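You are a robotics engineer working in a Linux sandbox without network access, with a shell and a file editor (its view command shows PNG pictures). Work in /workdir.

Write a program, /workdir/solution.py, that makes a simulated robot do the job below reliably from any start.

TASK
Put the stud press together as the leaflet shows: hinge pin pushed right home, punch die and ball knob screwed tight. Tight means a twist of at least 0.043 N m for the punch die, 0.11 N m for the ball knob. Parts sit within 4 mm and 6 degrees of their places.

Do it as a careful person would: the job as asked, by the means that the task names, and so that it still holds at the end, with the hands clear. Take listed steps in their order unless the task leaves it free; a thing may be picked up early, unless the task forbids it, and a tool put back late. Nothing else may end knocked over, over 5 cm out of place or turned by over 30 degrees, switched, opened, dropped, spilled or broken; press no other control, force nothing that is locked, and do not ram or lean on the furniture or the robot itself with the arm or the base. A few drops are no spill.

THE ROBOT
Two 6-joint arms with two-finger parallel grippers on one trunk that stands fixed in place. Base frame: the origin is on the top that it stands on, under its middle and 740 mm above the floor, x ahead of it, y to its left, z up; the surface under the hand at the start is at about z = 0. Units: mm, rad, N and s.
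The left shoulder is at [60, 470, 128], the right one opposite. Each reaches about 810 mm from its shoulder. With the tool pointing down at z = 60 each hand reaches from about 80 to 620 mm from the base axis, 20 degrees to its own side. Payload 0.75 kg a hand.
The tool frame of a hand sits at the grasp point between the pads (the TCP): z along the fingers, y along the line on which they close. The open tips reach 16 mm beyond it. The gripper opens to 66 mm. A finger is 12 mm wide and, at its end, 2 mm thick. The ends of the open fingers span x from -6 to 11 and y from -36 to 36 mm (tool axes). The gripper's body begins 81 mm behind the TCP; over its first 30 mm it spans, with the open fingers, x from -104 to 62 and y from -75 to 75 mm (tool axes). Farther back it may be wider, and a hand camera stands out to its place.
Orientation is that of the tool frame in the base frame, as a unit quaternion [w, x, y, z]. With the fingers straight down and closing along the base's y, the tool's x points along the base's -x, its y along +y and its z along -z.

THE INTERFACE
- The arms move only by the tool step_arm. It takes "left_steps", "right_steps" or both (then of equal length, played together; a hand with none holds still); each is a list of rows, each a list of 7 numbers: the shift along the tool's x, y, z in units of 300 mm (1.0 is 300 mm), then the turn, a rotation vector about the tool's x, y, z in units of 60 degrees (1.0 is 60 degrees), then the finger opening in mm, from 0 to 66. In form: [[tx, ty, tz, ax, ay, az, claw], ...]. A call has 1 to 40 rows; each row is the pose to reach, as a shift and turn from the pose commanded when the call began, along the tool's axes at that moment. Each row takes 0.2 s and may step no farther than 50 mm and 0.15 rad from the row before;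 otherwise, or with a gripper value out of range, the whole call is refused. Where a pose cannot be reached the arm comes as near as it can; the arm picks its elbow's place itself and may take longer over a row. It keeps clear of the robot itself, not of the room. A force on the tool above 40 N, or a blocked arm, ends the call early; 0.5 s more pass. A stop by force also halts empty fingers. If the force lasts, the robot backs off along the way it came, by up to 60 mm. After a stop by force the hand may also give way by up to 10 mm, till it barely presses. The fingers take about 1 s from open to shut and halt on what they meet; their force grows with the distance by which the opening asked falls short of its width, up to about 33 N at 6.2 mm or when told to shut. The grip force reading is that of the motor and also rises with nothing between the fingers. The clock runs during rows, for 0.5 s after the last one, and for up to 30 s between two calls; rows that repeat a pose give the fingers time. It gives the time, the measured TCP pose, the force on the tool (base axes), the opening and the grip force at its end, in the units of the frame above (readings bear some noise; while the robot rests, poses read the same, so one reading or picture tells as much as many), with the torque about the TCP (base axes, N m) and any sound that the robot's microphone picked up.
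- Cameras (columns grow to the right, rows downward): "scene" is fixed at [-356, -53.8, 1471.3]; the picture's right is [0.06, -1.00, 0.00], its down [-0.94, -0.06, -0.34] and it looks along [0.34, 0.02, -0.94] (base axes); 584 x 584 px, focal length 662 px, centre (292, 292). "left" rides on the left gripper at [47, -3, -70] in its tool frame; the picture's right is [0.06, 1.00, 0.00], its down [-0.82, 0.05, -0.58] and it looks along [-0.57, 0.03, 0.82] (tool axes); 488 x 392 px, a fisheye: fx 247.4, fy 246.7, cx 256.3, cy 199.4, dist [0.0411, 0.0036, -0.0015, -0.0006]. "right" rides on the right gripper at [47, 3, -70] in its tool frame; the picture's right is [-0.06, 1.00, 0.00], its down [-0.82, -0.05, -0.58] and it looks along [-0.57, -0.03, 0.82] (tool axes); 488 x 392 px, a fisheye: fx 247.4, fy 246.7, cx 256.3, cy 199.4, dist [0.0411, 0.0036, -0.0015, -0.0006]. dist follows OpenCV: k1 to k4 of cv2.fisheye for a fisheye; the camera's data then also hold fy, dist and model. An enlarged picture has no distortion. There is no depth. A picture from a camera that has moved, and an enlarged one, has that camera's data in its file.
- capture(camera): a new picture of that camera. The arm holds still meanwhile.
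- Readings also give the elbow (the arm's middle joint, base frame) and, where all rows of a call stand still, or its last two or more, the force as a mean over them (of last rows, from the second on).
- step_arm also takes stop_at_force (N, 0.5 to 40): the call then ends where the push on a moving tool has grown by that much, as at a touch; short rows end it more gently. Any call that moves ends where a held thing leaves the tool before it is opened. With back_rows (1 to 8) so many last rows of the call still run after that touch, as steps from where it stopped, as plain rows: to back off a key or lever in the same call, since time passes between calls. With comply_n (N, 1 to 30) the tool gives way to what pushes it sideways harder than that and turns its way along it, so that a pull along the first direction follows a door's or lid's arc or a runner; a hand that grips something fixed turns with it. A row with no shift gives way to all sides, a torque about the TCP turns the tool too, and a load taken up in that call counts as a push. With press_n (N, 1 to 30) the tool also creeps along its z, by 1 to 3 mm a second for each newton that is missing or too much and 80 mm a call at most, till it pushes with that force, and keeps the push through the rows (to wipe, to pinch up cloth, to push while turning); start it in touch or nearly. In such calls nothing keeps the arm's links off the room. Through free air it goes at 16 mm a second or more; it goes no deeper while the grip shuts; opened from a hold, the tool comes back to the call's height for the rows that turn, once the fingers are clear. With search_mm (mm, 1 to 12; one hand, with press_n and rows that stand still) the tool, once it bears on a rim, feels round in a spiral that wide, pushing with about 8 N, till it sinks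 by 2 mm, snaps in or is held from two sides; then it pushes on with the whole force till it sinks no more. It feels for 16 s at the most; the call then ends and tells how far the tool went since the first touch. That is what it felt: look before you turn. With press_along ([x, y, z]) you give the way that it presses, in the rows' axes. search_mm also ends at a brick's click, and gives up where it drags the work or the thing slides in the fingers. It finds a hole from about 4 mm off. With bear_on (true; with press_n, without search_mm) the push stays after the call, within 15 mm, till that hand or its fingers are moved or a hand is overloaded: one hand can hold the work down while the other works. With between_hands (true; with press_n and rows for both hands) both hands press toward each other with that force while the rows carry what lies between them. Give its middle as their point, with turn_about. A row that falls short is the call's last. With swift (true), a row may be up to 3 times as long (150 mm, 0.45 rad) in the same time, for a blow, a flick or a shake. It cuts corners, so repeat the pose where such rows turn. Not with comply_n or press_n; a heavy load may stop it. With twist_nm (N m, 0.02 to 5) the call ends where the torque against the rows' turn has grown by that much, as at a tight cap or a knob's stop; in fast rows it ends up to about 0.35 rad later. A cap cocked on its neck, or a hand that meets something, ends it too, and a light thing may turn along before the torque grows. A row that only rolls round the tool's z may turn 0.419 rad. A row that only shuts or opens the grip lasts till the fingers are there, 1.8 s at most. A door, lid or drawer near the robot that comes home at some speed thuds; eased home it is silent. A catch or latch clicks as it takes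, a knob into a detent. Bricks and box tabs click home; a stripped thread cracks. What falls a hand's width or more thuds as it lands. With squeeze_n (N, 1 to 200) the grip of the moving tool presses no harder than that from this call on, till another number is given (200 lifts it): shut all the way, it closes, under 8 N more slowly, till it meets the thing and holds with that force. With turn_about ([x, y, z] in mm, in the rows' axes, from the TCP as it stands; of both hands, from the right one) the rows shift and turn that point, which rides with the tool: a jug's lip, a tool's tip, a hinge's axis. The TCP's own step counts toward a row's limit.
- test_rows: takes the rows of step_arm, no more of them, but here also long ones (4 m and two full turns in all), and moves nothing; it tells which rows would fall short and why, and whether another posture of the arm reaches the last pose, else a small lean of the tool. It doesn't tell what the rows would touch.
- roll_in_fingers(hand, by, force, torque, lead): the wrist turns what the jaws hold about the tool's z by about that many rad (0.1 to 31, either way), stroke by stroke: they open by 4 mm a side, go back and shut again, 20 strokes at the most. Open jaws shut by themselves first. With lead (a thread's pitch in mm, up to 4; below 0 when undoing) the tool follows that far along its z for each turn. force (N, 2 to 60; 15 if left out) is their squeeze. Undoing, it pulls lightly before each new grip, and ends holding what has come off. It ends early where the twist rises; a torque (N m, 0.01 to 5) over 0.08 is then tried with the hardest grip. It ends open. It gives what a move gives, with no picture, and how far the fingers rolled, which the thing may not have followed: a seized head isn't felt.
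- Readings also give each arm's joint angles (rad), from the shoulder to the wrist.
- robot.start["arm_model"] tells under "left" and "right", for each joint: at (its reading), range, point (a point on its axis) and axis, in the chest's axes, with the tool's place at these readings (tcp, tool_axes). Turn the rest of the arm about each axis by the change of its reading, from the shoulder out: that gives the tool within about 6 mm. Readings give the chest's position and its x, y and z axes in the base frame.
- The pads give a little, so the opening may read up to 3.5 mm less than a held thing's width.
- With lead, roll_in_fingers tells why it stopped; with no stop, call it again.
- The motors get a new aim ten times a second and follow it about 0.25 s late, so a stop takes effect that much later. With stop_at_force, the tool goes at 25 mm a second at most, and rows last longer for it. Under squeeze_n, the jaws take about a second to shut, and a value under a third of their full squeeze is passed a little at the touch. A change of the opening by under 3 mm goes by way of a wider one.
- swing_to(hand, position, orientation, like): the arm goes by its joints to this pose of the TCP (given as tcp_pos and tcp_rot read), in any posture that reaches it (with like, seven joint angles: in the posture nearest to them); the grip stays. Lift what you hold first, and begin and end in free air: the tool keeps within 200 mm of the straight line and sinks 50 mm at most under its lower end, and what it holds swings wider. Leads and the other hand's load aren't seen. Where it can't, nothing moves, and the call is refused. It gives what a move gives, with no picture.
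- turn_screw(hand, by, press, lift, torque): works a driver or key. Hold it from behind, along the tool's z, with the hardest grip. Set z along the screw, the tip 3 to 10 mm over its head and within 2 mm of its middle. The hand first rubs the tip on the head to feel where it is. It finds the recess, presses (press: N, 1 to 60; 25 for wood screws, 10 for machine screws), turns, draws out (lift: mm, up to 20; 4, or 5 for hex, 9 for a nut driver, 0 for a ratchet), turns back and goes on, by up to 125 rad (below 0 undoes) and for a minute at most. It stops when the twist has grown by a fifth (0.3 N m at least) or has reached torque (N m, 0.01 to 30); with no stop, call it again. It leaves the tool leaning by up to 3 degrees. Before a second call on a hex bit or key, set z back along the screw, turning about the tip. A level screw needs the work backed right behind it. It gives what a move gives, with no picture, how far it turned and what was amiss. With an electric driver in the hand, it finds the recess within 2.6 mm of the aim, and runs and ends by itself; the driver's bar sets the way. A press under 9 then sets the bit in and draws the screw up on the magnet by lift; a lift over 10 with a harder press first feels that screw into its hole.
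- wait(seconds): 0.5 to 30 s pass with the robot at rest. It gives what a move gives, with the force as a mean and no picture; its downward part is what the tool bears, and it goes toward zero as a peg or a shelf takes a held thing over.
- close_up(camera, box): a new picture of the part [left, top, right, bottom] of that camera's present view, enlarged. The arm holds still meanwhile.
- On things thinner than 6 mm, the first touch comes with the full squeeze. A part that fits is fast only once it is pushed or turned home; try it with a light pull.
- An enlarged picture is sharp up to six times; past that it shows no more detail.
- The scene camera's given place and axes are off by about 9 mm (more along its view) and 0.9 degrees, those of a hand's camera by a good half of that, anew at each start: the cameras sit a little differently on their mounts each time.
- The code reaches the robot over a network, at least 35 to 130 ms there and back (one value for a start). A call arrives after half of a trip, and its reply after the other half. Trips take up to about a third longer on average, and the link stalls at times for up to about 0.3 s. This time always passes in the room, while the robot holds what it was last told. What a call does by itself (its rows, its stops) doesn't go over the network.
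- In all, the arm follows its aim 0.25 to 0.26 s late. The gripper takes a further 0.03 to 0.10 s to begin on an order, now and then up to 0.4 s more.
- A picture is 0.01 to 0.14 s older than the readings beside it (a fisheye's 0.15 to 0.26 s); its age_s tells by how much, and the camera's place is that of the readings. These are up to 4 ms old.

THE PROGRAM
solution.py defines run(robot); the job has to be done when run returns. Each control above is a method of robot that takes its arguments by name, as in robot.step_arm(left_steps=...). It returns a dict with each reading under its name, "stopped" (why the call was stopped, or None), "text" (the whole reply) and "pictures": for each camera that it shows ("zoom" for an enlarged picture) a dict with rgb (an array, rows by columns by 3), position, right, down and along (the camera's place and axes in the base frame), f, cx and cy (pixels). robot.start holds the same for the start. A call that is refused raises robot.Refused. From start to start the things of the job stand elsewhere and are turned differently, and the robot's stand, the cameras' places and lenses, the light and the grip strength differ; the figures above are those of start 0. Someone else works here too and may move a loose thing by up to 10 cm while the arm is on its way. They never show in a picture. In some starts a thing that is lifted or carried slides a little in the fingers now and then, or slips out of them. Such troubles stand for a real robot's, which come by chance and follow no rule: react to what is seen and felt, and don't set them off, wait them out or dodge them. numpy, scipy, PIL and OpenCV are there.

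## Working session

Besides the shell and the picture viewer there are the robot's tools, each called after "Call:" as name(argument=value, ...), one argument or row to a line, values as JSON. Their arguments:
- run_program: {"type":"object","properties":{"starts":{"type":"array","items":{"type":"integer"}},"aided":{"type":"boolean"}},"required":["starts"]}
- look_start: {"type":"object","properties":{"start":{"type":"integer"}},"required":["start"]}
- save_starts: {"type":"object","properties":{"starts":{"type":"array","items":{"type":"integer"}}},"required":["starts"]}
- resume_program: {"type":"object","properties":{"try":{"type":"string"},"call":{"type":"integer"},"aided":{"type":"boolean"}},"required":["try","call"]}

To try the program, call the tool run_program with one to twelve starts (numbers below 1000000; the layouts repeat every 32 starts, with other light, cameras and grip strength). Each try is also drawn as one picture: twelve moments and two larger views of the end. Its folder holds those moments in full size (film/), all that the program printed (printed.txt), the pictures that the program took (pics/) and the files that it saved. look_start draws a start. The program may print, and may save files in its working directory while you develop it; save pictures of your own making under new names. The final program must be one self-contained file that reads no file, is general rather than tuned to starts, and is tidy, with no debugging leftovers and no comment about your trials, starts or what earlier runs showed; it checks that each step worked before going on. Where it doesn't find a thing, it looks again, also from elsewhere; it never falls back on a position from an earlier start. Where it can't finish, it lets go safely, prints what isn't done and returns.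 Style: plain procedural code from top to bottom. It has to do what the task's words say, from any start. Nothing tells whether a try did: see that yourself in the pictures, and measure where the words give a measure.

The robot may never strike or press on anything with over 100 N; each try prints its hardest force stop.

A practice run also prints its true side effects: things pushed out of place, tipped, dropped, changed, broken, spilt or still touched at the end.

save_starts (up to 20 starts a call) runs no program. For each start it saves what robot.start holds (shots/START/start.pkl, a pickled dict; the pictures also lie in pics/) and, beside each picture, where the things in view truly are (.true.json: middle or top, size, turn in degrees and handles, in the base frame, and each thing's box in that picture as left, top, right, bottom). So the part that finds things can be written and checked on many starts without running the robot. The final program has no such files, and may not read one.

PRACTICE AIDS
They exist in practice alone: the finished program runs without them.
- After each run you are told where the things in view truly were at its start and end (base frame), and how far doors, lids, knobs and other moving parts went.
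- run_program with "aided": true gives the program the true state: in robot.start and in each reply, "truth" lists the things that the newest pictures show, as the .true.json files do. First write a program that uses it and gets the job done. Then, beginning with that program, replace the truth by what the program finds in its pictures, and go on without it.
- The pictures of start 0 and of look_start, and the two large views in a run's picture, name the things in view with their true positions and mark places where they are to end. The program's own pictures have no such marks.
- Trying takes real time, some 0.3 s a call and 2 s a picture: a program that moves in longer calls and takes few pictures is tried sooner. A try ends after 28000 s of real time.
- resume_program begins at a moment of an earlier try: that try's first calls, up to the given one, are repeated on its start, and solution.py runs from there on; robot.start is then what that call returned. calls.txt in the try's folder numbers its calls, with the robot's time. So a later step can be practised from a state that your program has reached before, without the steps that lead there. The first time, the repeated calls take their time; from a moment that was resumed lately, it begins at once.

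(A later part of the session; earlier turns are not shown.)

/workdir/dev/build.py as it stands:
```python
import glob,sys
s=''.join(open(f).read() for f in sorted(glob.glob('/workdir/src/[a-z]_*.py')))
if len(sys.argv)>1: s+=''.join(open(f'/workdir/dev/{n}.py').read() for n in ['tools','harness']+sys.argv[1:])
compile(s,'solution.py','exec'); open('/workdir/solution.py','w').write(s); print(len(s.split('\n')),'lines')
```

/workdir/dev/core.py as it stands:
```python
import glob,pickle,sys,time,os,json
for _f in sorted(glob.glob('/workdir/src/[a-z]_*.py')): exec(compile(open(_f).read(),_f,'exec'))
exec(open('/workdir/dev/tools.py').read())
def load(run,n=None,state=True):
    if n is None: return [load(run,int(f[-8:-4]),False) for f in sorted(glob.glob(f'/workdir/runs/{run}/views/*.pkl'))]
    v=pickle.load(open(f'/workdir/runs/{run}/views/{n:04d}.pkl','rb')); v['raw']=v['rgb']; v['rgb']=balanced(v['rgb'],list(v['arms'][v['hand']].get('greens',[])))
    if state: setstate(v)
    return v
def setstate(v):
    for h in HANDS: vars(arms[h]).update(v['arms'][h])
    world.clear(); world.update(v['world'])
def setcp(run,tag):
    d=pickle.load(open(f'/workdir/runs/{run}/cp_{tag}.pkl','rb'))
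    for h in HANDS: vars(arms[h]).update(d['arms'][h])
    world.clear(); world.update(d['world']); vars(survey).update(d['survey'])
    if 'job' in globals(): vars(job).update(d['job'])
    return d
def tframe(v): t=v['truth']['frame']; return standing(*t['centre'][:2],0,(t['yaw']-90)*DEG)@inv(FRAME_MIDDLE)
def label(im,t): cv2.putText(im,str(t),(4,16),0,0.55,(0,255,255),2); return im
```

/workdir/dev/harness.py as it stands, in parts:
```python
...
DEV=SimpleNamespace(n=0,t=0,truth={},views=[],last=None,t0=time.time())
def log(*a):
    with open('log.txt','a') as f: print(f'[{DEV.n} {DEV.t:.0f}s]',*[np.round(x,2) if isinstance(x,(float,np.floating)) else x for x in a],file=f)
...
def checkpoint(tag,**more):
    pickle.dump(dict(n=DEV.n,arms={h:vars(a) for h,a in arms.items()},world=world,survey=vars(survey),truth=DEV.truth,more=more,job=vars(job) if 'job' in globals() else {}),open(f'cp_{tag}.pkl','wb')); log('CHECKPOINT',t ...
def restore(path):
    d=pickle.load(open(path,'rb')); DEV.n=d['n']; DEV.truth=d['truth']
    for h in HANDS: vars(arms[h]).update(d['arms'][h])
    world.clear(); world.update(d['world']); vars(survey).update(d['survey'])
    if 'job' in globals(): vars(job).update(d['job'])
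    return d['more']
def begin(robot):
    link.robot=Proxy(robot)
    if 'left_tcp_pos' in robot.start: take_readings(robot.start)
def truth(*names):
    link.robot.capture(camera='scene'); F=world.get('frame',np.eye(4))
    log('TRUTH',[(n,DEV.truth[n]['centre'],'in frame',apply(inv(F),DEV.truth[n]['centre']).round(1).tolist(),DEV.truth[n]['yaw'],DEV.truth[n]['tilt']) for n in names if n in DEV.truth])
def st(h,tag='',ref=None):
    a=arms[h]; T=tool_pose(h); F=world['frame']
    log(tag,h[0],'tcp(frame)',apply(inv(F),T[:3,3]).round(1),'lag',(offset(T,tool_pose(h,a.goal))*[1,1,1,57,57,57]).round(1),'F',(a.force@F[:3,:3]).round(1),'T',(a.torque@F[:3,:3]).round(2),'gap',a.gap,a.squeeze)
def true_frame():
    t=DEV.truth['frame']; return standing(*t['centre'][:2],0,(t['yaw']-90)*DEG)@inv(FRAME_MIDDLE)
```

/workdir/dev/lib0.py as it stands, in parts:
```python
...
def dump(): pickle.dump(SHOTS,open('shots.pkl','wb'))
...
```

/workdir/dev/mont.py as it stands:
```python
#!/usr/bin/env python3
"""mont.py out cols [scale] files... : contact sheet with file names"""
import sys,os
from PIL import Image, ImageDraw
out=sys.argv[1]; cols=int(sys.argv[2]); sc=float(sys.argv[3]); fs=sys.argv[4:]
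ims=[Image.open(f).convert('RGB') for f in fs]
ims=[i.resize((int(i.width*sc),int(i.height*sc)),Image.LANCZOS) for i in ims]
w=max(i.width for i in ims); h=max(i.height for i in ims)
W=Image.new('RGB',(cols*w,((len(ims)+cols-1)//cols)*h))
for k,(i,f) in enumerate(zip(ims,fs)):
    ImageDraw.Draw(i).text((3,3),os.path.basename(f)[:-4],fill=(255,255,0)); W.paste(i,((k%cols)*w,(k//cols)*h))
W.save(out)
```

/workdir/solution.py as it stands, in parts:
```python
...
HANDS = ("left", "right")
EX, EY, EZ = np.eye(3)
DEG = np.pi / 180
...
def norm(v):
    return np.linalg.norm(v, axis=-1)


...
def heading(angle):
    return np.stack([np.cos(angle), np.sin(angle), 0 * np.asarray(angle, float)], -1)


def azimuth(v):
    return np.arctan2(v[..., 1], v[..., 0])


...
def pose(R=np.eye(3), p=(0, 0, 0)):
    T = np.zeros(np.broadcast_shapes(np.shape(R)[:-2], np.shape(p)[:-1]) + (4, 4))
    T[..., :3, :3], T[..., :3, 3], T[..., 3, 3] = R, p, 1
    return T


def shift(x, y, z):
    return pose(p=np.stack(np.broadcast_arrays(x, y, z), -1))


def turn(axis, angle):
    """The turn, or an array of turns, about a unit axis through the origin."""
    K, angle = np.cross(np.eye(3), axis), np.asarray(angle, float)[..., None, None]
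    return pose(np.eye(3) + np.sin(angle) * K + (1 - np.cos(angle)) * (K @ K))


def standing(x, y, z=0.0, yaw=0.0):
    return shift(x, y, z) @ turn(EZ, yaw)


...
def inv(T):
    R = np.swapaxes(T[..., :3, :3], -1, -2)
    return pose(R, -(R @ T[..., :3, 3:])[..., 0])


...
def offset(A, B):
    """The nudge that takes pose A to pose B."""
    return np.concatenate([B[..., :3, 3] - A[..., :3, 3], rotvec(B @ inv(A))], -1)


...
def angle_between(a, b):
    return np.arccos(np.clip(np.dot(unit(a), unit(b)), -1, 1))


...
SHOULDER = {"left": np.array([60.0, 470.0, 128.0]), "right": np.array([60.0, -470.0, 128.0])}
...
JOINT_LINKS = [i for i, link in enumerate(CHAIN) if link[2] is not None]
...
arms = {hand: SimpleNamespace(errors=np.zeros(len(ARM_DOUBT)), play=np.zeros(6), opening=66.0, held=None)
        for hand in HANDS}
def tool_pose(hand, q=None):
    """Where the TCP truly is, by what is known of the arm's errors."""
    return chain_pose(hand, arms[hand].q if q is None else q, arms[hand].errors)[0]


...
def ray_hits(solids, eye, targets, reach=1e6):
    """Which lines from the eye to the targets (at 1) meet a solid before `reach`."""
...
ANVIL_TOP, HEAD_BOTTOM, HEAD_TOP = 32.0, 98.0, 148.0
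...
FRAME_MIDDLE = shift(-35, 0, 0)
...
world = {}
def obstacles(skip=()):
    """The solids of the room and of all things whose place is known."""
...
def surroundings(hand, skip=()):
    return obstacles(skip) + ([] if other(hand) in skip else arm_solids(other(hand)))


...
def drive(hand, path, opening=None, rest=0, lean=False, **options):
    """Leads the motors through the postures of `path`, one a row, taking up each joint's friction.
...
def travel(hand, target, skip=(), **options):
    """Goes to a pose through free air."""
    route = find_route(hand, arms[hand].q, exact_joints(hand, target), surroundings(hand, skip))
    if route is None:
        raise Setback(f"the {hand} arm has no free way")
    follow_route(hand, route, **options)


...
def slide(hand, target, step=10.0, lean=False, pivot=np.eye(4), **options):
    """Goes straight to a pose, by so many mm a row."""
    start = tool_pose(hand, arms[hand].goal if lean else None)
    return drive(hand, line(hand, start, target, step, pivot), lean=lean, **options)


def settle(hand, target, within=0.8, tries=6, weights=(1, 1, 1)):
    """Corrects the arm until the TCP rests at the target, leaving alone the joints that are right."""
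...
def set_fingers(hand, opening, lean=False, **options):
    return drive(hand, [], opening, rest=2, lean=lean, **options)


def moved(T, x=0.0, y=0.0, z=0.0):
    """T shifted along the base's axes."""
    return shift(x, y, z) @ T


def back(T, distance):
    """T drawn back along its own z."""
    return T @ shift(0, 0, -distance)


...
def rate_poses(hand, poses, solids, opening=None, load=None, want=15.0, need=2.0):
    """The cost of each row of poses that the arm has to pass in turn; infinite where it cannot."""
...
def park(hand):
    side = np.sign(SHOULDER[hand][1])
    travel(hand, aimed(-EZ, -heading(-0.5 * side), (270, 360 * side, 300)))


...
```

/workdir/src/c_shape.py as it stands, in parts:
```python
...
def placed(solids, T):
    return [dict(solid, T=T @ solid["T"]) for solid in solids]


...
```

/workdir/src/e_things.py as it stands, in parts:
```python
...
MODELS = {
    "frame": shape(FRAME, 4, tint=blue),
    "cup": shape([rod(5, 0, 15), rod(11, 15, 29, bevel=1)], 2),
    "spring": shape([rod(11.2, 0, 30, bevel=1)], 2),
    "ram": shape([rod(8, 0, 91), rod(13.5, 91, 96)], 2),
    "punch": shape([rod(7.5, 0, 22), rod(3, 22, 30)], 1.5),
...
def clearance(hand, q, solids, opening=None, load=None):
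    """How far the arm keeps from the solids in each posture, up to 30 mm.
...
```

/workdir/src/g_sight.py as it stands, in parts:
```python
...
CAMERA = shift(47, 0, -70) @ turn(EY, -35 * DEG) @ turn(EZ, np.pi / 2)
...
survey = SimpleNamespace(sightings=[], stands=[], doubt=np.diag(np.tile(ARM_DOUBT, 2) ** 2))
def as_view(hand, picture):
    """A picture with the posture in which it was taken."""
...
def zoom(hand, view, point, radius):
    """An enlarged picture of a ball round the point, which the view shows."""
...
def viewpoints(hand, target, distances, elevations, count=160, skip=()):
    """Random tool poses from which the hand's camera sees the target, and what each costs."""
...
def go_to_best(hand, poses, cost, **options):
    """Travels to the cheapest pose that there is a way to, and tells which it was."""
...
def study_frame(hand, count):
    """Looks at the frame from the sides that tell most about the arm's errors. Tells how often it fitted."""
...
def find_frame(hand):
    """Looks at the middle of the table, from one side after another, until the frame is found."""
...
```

View /tmp/m.png

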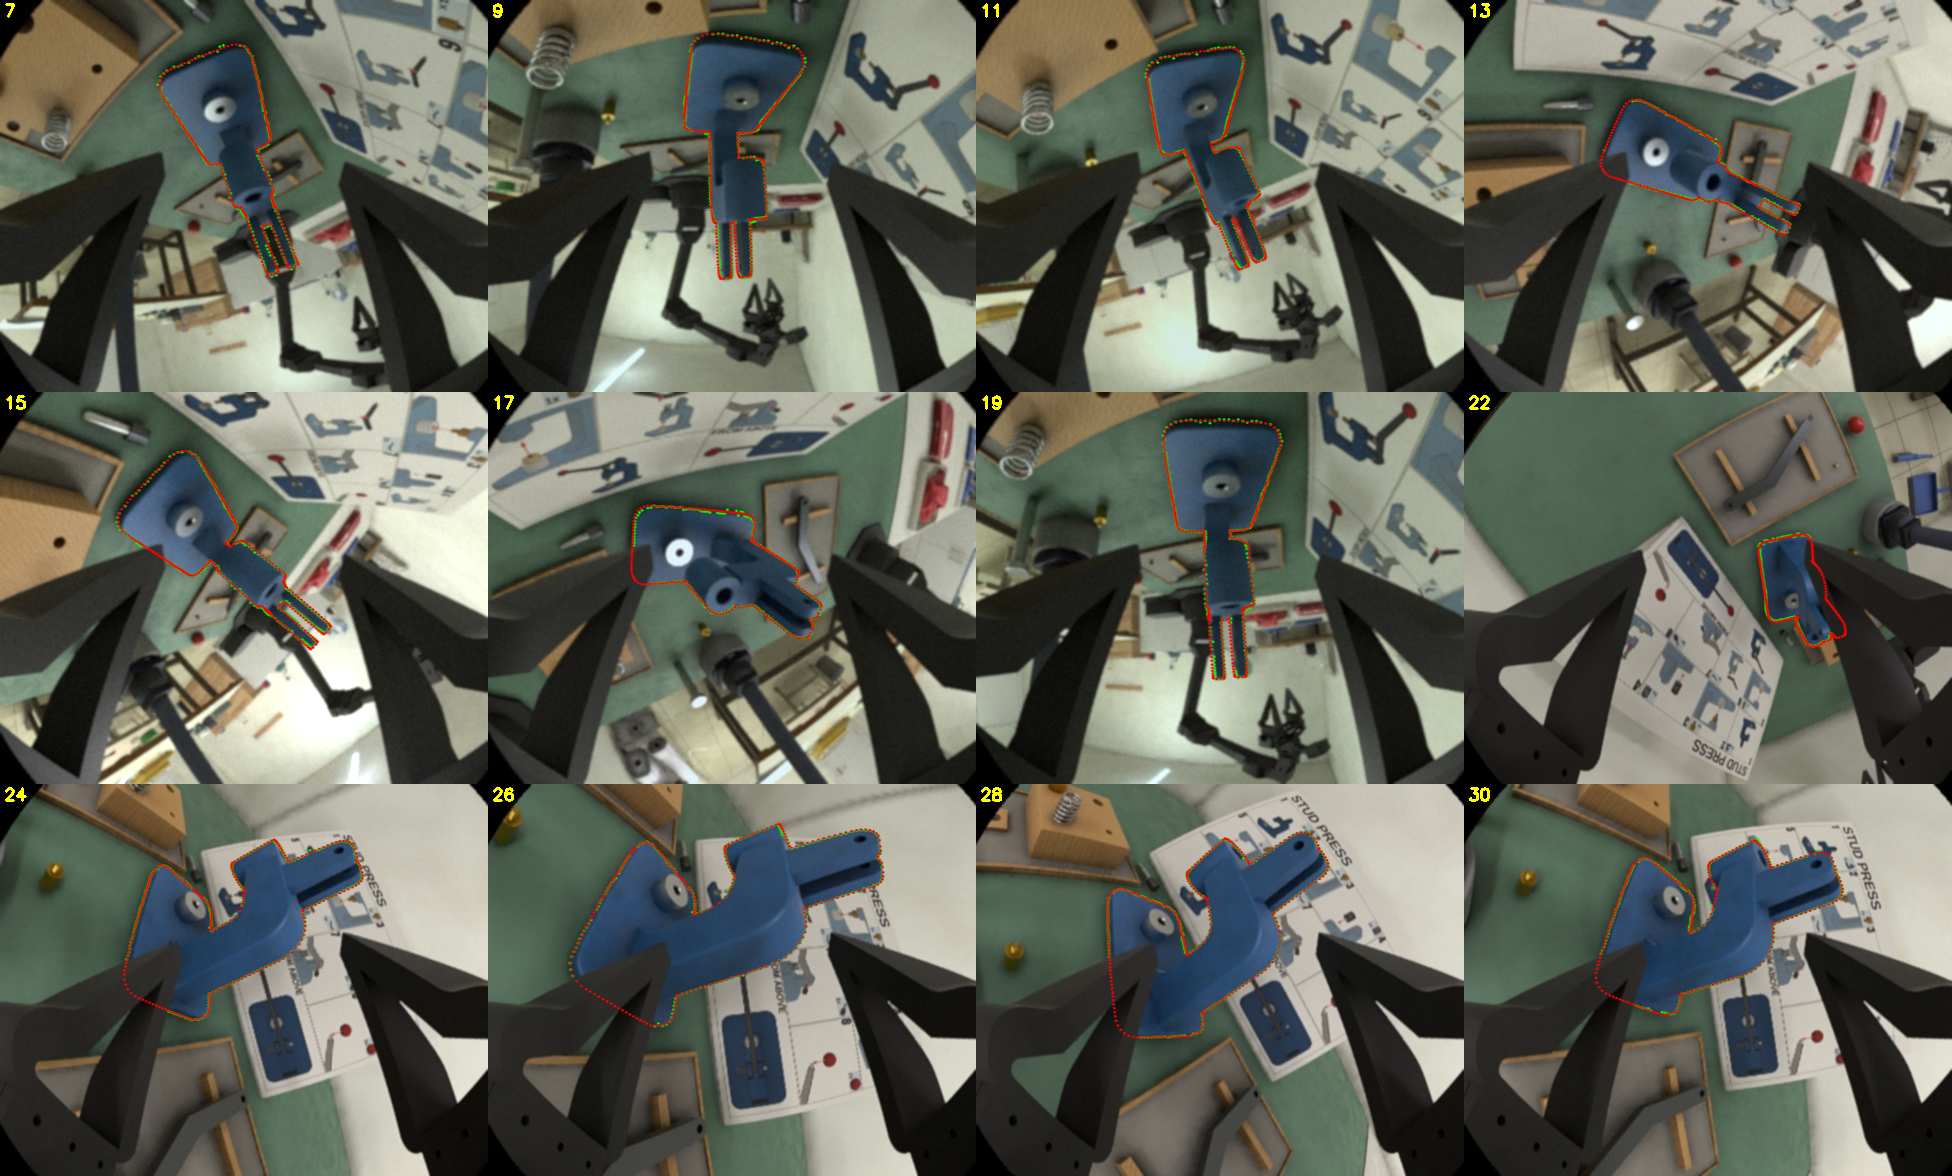

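```bash
cd /workdir
cat > src/i_hold.py <<'E'


# ---------------------------------------------------------------- taking and holding

SPINS = turn(EZ, np.arange(0, 360, 10) * DEG)


def round_grasps(height, leans, short):
    """Tool poses in a round part's axes: at that height on its axis, leaning from it by each angle.

    A lean above 0 has the camera on the upper side. The TCP stays `short` mm before the axis.
    """
    return shift(0, 0, height) @ turn(EY, np.pi + np.asarray(leans) * DEG) @ shift(0, 0, -short)


def choose_grasp(hand, name, grasps, opening, width, place, ways=(0,), skip=(), spins=SPINS):
    """The tool pose in which to take a part, so that it can also be brought to its place.

    `place` is where the part has to go, from each of the `ways` (mm along its axis).
    """
    solids, later = surroundings(hand, [name]), obstacles([name, *skip])
    best, best_cost = None, np.inf
    for grasp in grasps:
        tools = world[name] @ spins @ grasp
        cost = rate_poses(hand, np.stack([tools, back(tools, 20), back(tools, 45)], 1), solids, opening, want=8, need=0.5)
        if cost.min() < best_cost:
            tools_there = place @ spins[:, None] @ shift(0, 0, np.array(ways)) @ grasp
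            cost += rate_poses(hand, tools_there, later, width + 8, want=8, need=0.5).min()
        if cost.min() < best_cost:
            best, best_cost = tools[cost.argmin()], cost.min()
    return best, best_cost


def take(hand, name, tool, opening, **options):
    """Closes the fingers on a part at this tool pose."""
    arm = arms[hand]
    travel(hand, back(tool, 45), opening=opening)
    settle(hand, back(tool, 45), 2.5, 2)
    slide(hand, back(tool, 8), 10)
    settle(hand, back(tool, 8), 1.2, 3)
    slide(hand, tool, 4)
    settle(hand, tool, 1.0, 3)
    before = tool_pose(hand)
    drive(hand, [], 0, rest=1, **options)
    arm.held, arm.grip = name, inv(before) @ world.pop(name)
    arm.grip[1, 3] = 0
E
cat >> dev/harness.py <<'E'
def truth_world(hand,names=None):
    S=SHOULDER[hand]; a=azimuth((world['frame']@FRAME_MIDDLE)[:3,3]-S)-azimuth(np.array(DEV.truth['frame']['centre'])-S)
    M=shift(*S)@turn(EZ,a)@shift(*-S)
    for n,t in DEV.truth.items():
        if n=='frame' or (names and n not in names): continue
        c=t['centre']; y=t['yaw']*DEG
        if n in('die tray','lever tray'): T=standing(c[0],c[1],0,y+np.pi/2)
        elif n=='leaflet': T=standing(c[0],c[1],0,y+np.pi/2)@shift(-96,0,0)
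        elif n=='lever': T=standing(c[0],c[1],23,y-np.pi/2)@shift(-95,-2.5,0)@turn(EZ,-13*DEG)
        elif n=='knob': T=shift(c[0],c[1],c[2]-1)
        elif n=='pin': T=standing(*c,y)@turn(EX,t['tilt']*DEG)@shift(0,0,-28)
        else: T=standing(c[0],c[1],t['foot_top_z'][0])
        world[n]=M@T
def watch(h,point,elev=(5,25),dist=(150,220),r=50,direction=None):
    poses,cost=viewpoints(h,point,dist,elev,600)
    eyes=(poses@CAMERA)[:,:3,3]; S=surroundings(h,['table'])
    for i,e in enumerate(eyes):
        if ray_hits(S,e,point+np.array([[0,0,0],[0,0,10],[0,0,-5.]]),1-22/norm(e-point)).any(): cost[i]+=50
        if direction is not None: cost[i]+=20*angle_between(e-point,direction)
    go_to_best(h,poses,cost,rest=2); return peek(h,point,r)
def peek(h,point,r=50):
    v=dict(hand=h,q=arms[h].q,lens=DEV.lens[h],rgb=np.zeros((392,488,3))); return zoom(h,v,point,r)
def start(robot,cp=None):
    begin(robot)
    S=pickle.load(open(os.path.dirname(cp)+'/lens.pkl','rb')) if cp else {h:{k:v for k,v in robot.start['pictures'][h].items() if k!='rgb'} for h in HANDS}
    DEV.lens=S; pickle.dump(S,open('lens.pkl','wb'))
    if cp: return restore(cp)
    for h in HANDS: as_view(h,robot.start['pictures'][h])
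def report(h):
    log(h,'offs',(arms[h].errors[JOINT_LINKS]*57.3).round(2),'mount',(arms[h].errors[-6:]*[1,1,1,57,57,57]).round(1),'frame err',(offset(true_frame(),world['frame'])[[0,1,5]]*[1,1,57]).round(1) if 'frame' in DEV.truth else '',[(round(float(s['share']),2),round(float(s['misfit']),1)) for s in survey.sightings if s['hand']==h])
E
cat > dev/exp3.py <<'E'
def run(robot):
    start(robot); park('right'); find_frame('left')
    for h in HANDS:
        truth_world(h); study_frame(h,6); report(h); park(h)
    checkpoint('cal')
    h='left'; truth_world(h); F=world['frame']
    place=F@shift(0,0,ANVIL_TOP-15)
    tool,c=choose_grasp(h,'cup',round_grasps(15+9.5,[-50,-55,-60,-65],11),36,22,place,(0,19)); log('cup',c,tool)
    take(h,'cup',tool,36); st(h,'took'); log(arms[h].grip); peek(h,tool[:3,3],60)
    slide(h,moved(tool,z=30),5); st(h,'lifted'); peek(h,tool_pose(h)[:3,3],60); truth('cup')
    G=inv(arms[h].grip); tools=place@SPINS[:,None]@shift(0,0,np.array([0,19]))@G
    i=rate_poses(h,tools,surroundings(h),30,want=8,need=.5).argmin(); low,high=tools[i]
    out=moved(high,*(-60*heading(azimuth(high[:3,2]))))
    travel(h,out); slide(h,high,10); log(settle(h,high,0.6)); st(h,'above'); truth('cup'); peek(h,place[:3,3]+20*EZ,60)
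    watch('right',place[:3,3]+20*EZ); checkpoint('cupabove',low=low,high=high)
    for k in range(1,7):
        slide(h,moved(high,z=-4*k),2,lean=True); st(h,f'down {k}'); truth('cup')
    peek('right',place[:3,3]+20*EZ)
    set_fingers(h,34); st(h,'open'); truth('cup'); arms[h].held=None
    slide(h,back(tool_pose(h),60),10); truth('cup'); peek('right',place[:3,3]+20*EZ); world['cup']=place; checkpoint('cup')
E
python3 dev/build.py exp3
```

```text
1195 lines
```

Call:
run_program(
  starts=[2],
  aided=true,
)

```text
start 2: the program ran to its end; ended at 133 s after 72 calls; force stops 0; side effects: none; picture: runs/012_start2/film.png
truly, at the start (base frame, mm): stud press frame middle [240.0, 11.0, 105.0], turned 162.0 degrees; cup die middle [150.0, 245.0, 46.0], turned -90.0 degrees; return spring middle [150.0, 175.0, 61.0], turned -90.0 degrees; ram middle [27.0, 89.0, 48.0], turned 13.0 degrees; press lever middle [176.0, -212.0, 23.0], turned -72.0 degrees; hinge pin middle [300.0, 152.0, 7.0], turned 8.0 degrees; punch die middle [92.0, 27.0, 15.0], turned 168.0 degrees; ball knob middle [-6.0, -203.0, 16.0], turned -150.0 degrees; stud press leaflet middle [438.0, 10.0, 133.0], turned -88.0 degrees; lever tray middle [165.0, -205.0, 9.0], turned -90.0 degrees; die tray middle [165.0, 210.0, 29.0], turned -90.0 degrees
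truly, at the end (base frame, mm): stud press frame middle [240.0, 11.0, 105.0], turned 162.0 degrees; cup die middle [257.0, 43.0, 50.0], turned -60.0 degrees; return spring middle [149.0, 178.0, 61.0], turned -90.0 degrees; ram middle [27.0, 89.0, 48.0], turned 13.0 degrees; press lever middle [176.0, -212.0, 23.0], turned -72.0 degrees; hinge pin middle [300.0, 152.0, 7.0], turned 8.0 degrees; punch die middle [92.0, 27.0, 15.0], turned 168.0 degrees; ball knob middle [-6.0, -203.0, 16.0], turned -150.0 degrees; stud press leaflet middle [444.0, 7.0, 133.0], turned -89.0 degrees; die tray middle [164.0, 213.0, 29.0], turned -90.0 degrees; lever tray middle [165.0, -205.0, 9.0], turned -90.0 degrees
```

```bash
cd /workdir && cat > dev/last.sh <<'E'
#!/bin/bash
# last.sh [n zooms] : log + montage of last zooms of newest run
R=$(ls -d /workdir/runs/* | tail -1); echo $R; cut -c1-${3:-330} $R/log.txt
F=$(ls $R/pics/*zoom.png 2>/dev/null | tail -${1:-6}); [ -n "$F" ] && python3 /workdir/dev/mont.py /tmp/m.png ${2:-3} 0.9 $F
E
chmod +x dev/last.sh; dev/last.sh
```

```text
/workdir/runs/012_start2
[15 42s] left offs [ 0.    0.37 -0.02 -0.55 -3.26  0.31] mount [-2.   0.8  6.7 -0.3  0.4  0. ] frame err [10.3 -2.2 -0.8] [(0.74, 3.7), (0.65, 5.7), (0.8, 3.4), (0.79, 1.7), (0.72, 0.8), (0.73, 0.9), (0.86, 0.5)]
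[29 85s] right offs [-0.6   0.69 -0.96  0.43 -0.44 -3.48] mount [ 1.1 -0.9 -2.5 -0.   0.5 -0.1] frame err [ 9.7 -0.9 -0.8] [(0.73, 1.2), (0.93, 1.7), (0.83, 0.3), (0.8, 0.5), (0.87, 0.4), (0.79, 0.2)]
[30 91s] CHECKPOINT cal call 30 real 79
[30 91s] cup 22.99 [[  0.63   0.19  -0.75 162.04]
 [  0.12  -0.98  -0.15 248.15]
 [ -0.77   0.    -0.64  62.57]
 [  0.     0.     0.     1.  ]]
[38 105s] took l tcp(frame) [162.  159.7  62.5] lag [ 0.1  0.7  0.1  0.1  0.  -0.2] F [-0.9 -5.3 -0.1] T [ 0.1   0.05 -0.04] gap 20.6 33.4
[38 105s] [[ 0.63  0.11 -0.77 18.91]
 [ 0.18 -0.98 -0.    0.  ]
 [-0.76 -0.13 -0.64 26.63]
 [ 0.    0.    0.    1.  ]]
[40 107s] lifted l tcp(frame) [163.2 159.3  91.2] lag [-0.4 -1.1  1.4 -0.4  0.2  0.2] F [ 0.3  0.4 -4.9] T [-0.15  0.11  0.07] gap 20.6 33.5
[42 107s] TRUTH [('cup', [150.0, 249.0, 75.0], 'in frame', [159.0, 171.0, 75.0], -91.0, 0)]
[50 117s] False
[50 117s] above l tcp(frame) [ 7.8 -2.2 67.5] lag [ 1.3 -1.5 -0.3 -0.3 -0.3  0.2] F [-0.5 -0.3 -2.2] T [-0.08 -0.06  0.06] gap 20.6 33.2
[51 117s] TRUTH [('cup', [254.0, 49.0, 51.0], 'in frame', [3.2, 8.0, 51.0], -61.0, 1)]
[54 123s] CHECKPOINT cupabove call 54 real 117
[55 124s] down 1 l tcp(frame) [ 7.2 -4.3 68. ] lag [-0.2  0.  -4.4  0.3  0.1  0. ] F [ 0.  -0.1  1.1] T [ 0.09 -0.13 -0.08] gap 20.6 33.7
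[56 124s] TRUTH [('cup', [256.0, 48.0, 52.0], 'in frame', [2.9, 5.8, 52.0], -60.0, 0)]
[57 125s] down 2 l tcp(frame) [ 6.8 -4.5 66.1] lag [-0.2  0.5 -6.5  0.4 -0.  -0. ] F [-0.4 -0.1  3.6] T [ 0.08 -0.13 -0.04] gap 20.6 33.1
[58 125s] TRUTH [('cup', [256.0, 47.0, 50.0], 'in frame', [2.0, 5.5, 50.0], -60.0, 0)]
[59 126s] down 3 l tcp(frame) [ 6.1 -5.  66. ] lag [ -0.5   1.3 -10.4   0.8  -0.2  -0.2] F [2.6 2.6 8.2] T [ 0.14 -0.16 -0.05] gap 20.6 32.8
[60 126s] TRUTH [('cup', [256.0, 46.0, 50.0], 'in frame', [1.0, 5.2, 50.0], -60.0, 0)]
[61 127s] down 4 l tcp(frame) [ 5.3 -5.7 65.9] lag [ -0.8   2.3 -14.3   1.2  -0.2  -0.3] F [ 3.4  2.7 11.2] T [ 0.07 -0.2   0.05] gap 20.6 33.1
[62 127s] TRUTH [('cup', [257.0, 45.0, 50.0], 'in frame', [0.4, 3.9, 50.0], -60.0, 1)]
[63 128s] down 5 l tcp(frame) [ 4.6 -5.8 65.9] lag [ -0.8   3.  -18.3   1.6  -0.3  -0.3] F [ 3.3  1.2 14.5] T [ 0.23 -0.23 -0.09] gap 20.6 33.1
[64 128s] TRUTH [('cup', [257.0, 44.0, 50.0], 'in frame', [-0.5, 3.6, 50.0], -60.0, 1)]
[65 130s] down 6 l tcp(frame) [ 4.1 -6.3 65.8] lag [ -1.    3.6 -22.2   2.   -0.4  -0.2] F [ 3.8  0.6 18.9] T [ 0.32 -0.26 -0.16] gap 20.6 33.2
[66 130s] TRUTH [('cup', [257.0, 43.0, 50.0], 'in frame', [-1.5, 3.3, 50.0], -60.0, 1)]
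[68 131s] open l tcp(frame) [ 6.4 -6.1 51.1] lag [-0.6 -2.2 14.7 -1.1  0.1 -0.1] F [ 0.2 -0.8  6.2] T [ 0.14 -0.08 -0.05] gap 33.6 0.1
[69 131s] TRUTH [('cup', [257.0, 43.0, 50.0], 'in frame', [-1.5, 3.3, 50.0], -60.0, 0)]
[71 133s] TRUTH [('cup', [257.0, 43.0, 50.0], 'in frame', [-1.5, 3.3, 50.0], -60.0, 0)]
[72 133s] CHECKPOINT cup call 72 real 135
```

View /tmp/m.png

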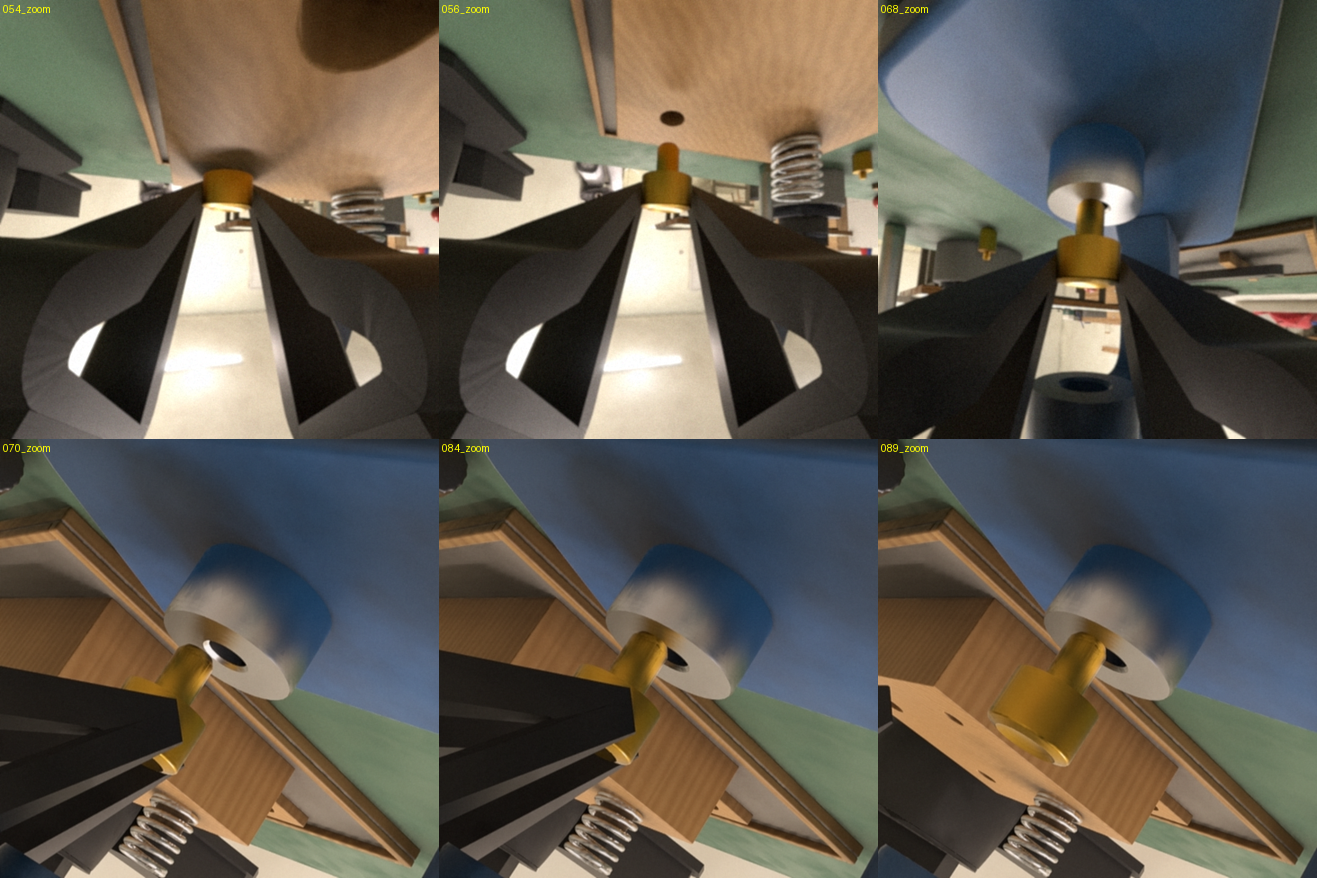

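```bash
cd /workdir/dev; wc -l ../runs/012_start2/calls.txt; tail -3 ../runs/012_start2/calls.txt; python3 - <<'E'
from core import *
V=load('012_start2')
last=None
for v in V:
    setstate(v); t=v['truth']; cur=(t['leaflet']['centre'],t['die tray']['centre'] if 'die tray' in t else 0)
    h=v['hand']; print(v['n'],h,cur if cur!=last else '',tool_pose(h)[:3,3].round(), clearance(h,arms[h].q,placed(MODELS['leaflet']['solids'],world['leaflet'])) if 'leaflet' in world else ''); last=cur
print(world['leaflet'])
E
```

```text
72 ../runs/012_start2/calls.txt
70 133.0 s step_arm
71 133.1 s capture
72 133.1 s close_up
0 right ([438.0, 10.0, 133.0], [165.0, 210.0, 29.0]) [ 333. -117.  265.] 
3 left  [167. 197. 256.] 
5 left  [295. 183. 173.] [30.]
7 left  [154.  -5. 236.] [30.]
9 left  [ 97. 131. 142.] [30.]
11 left  [101. 153. 144.] [30.]
13 left  [302.  98. 196.] [30.]
15 left  [300. 186. 192.] [30.]
18 right  [286. -90. 201.] [30.]
20 right  [142. -97. 142.] [30.]
22 right  [ 331. -116.  248.] [30.]
25 right  [  99. -106.  186.] [30.]
27 right  [124. -86. 187.] [30.]
29 right  [312. -28. 255.] [30.]
39 left ([438.0, 10.0, 133.0], [164.0, 213.0, 29.0]) [162. 248.  62.] [30.]
41 left  [162. 249.  91.] [30.]
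52 left ([444.0, 7.0, 133.0], [164.0, 213.0, 29.0]) [265.  50.  67.] [14.28]
54 right  [314. -51.  78.] [30.]
67 right  [313. -51.  77.] [30.]
72 right  [313. -51.  77.] [30.]
[[  1.    -0.05   0.   349.8 ]
 [  0.05   1.     0.    11.45]
 [  0.     0.     1.     0.  ]
 [  0.     0.     0.     1.  ]]
```

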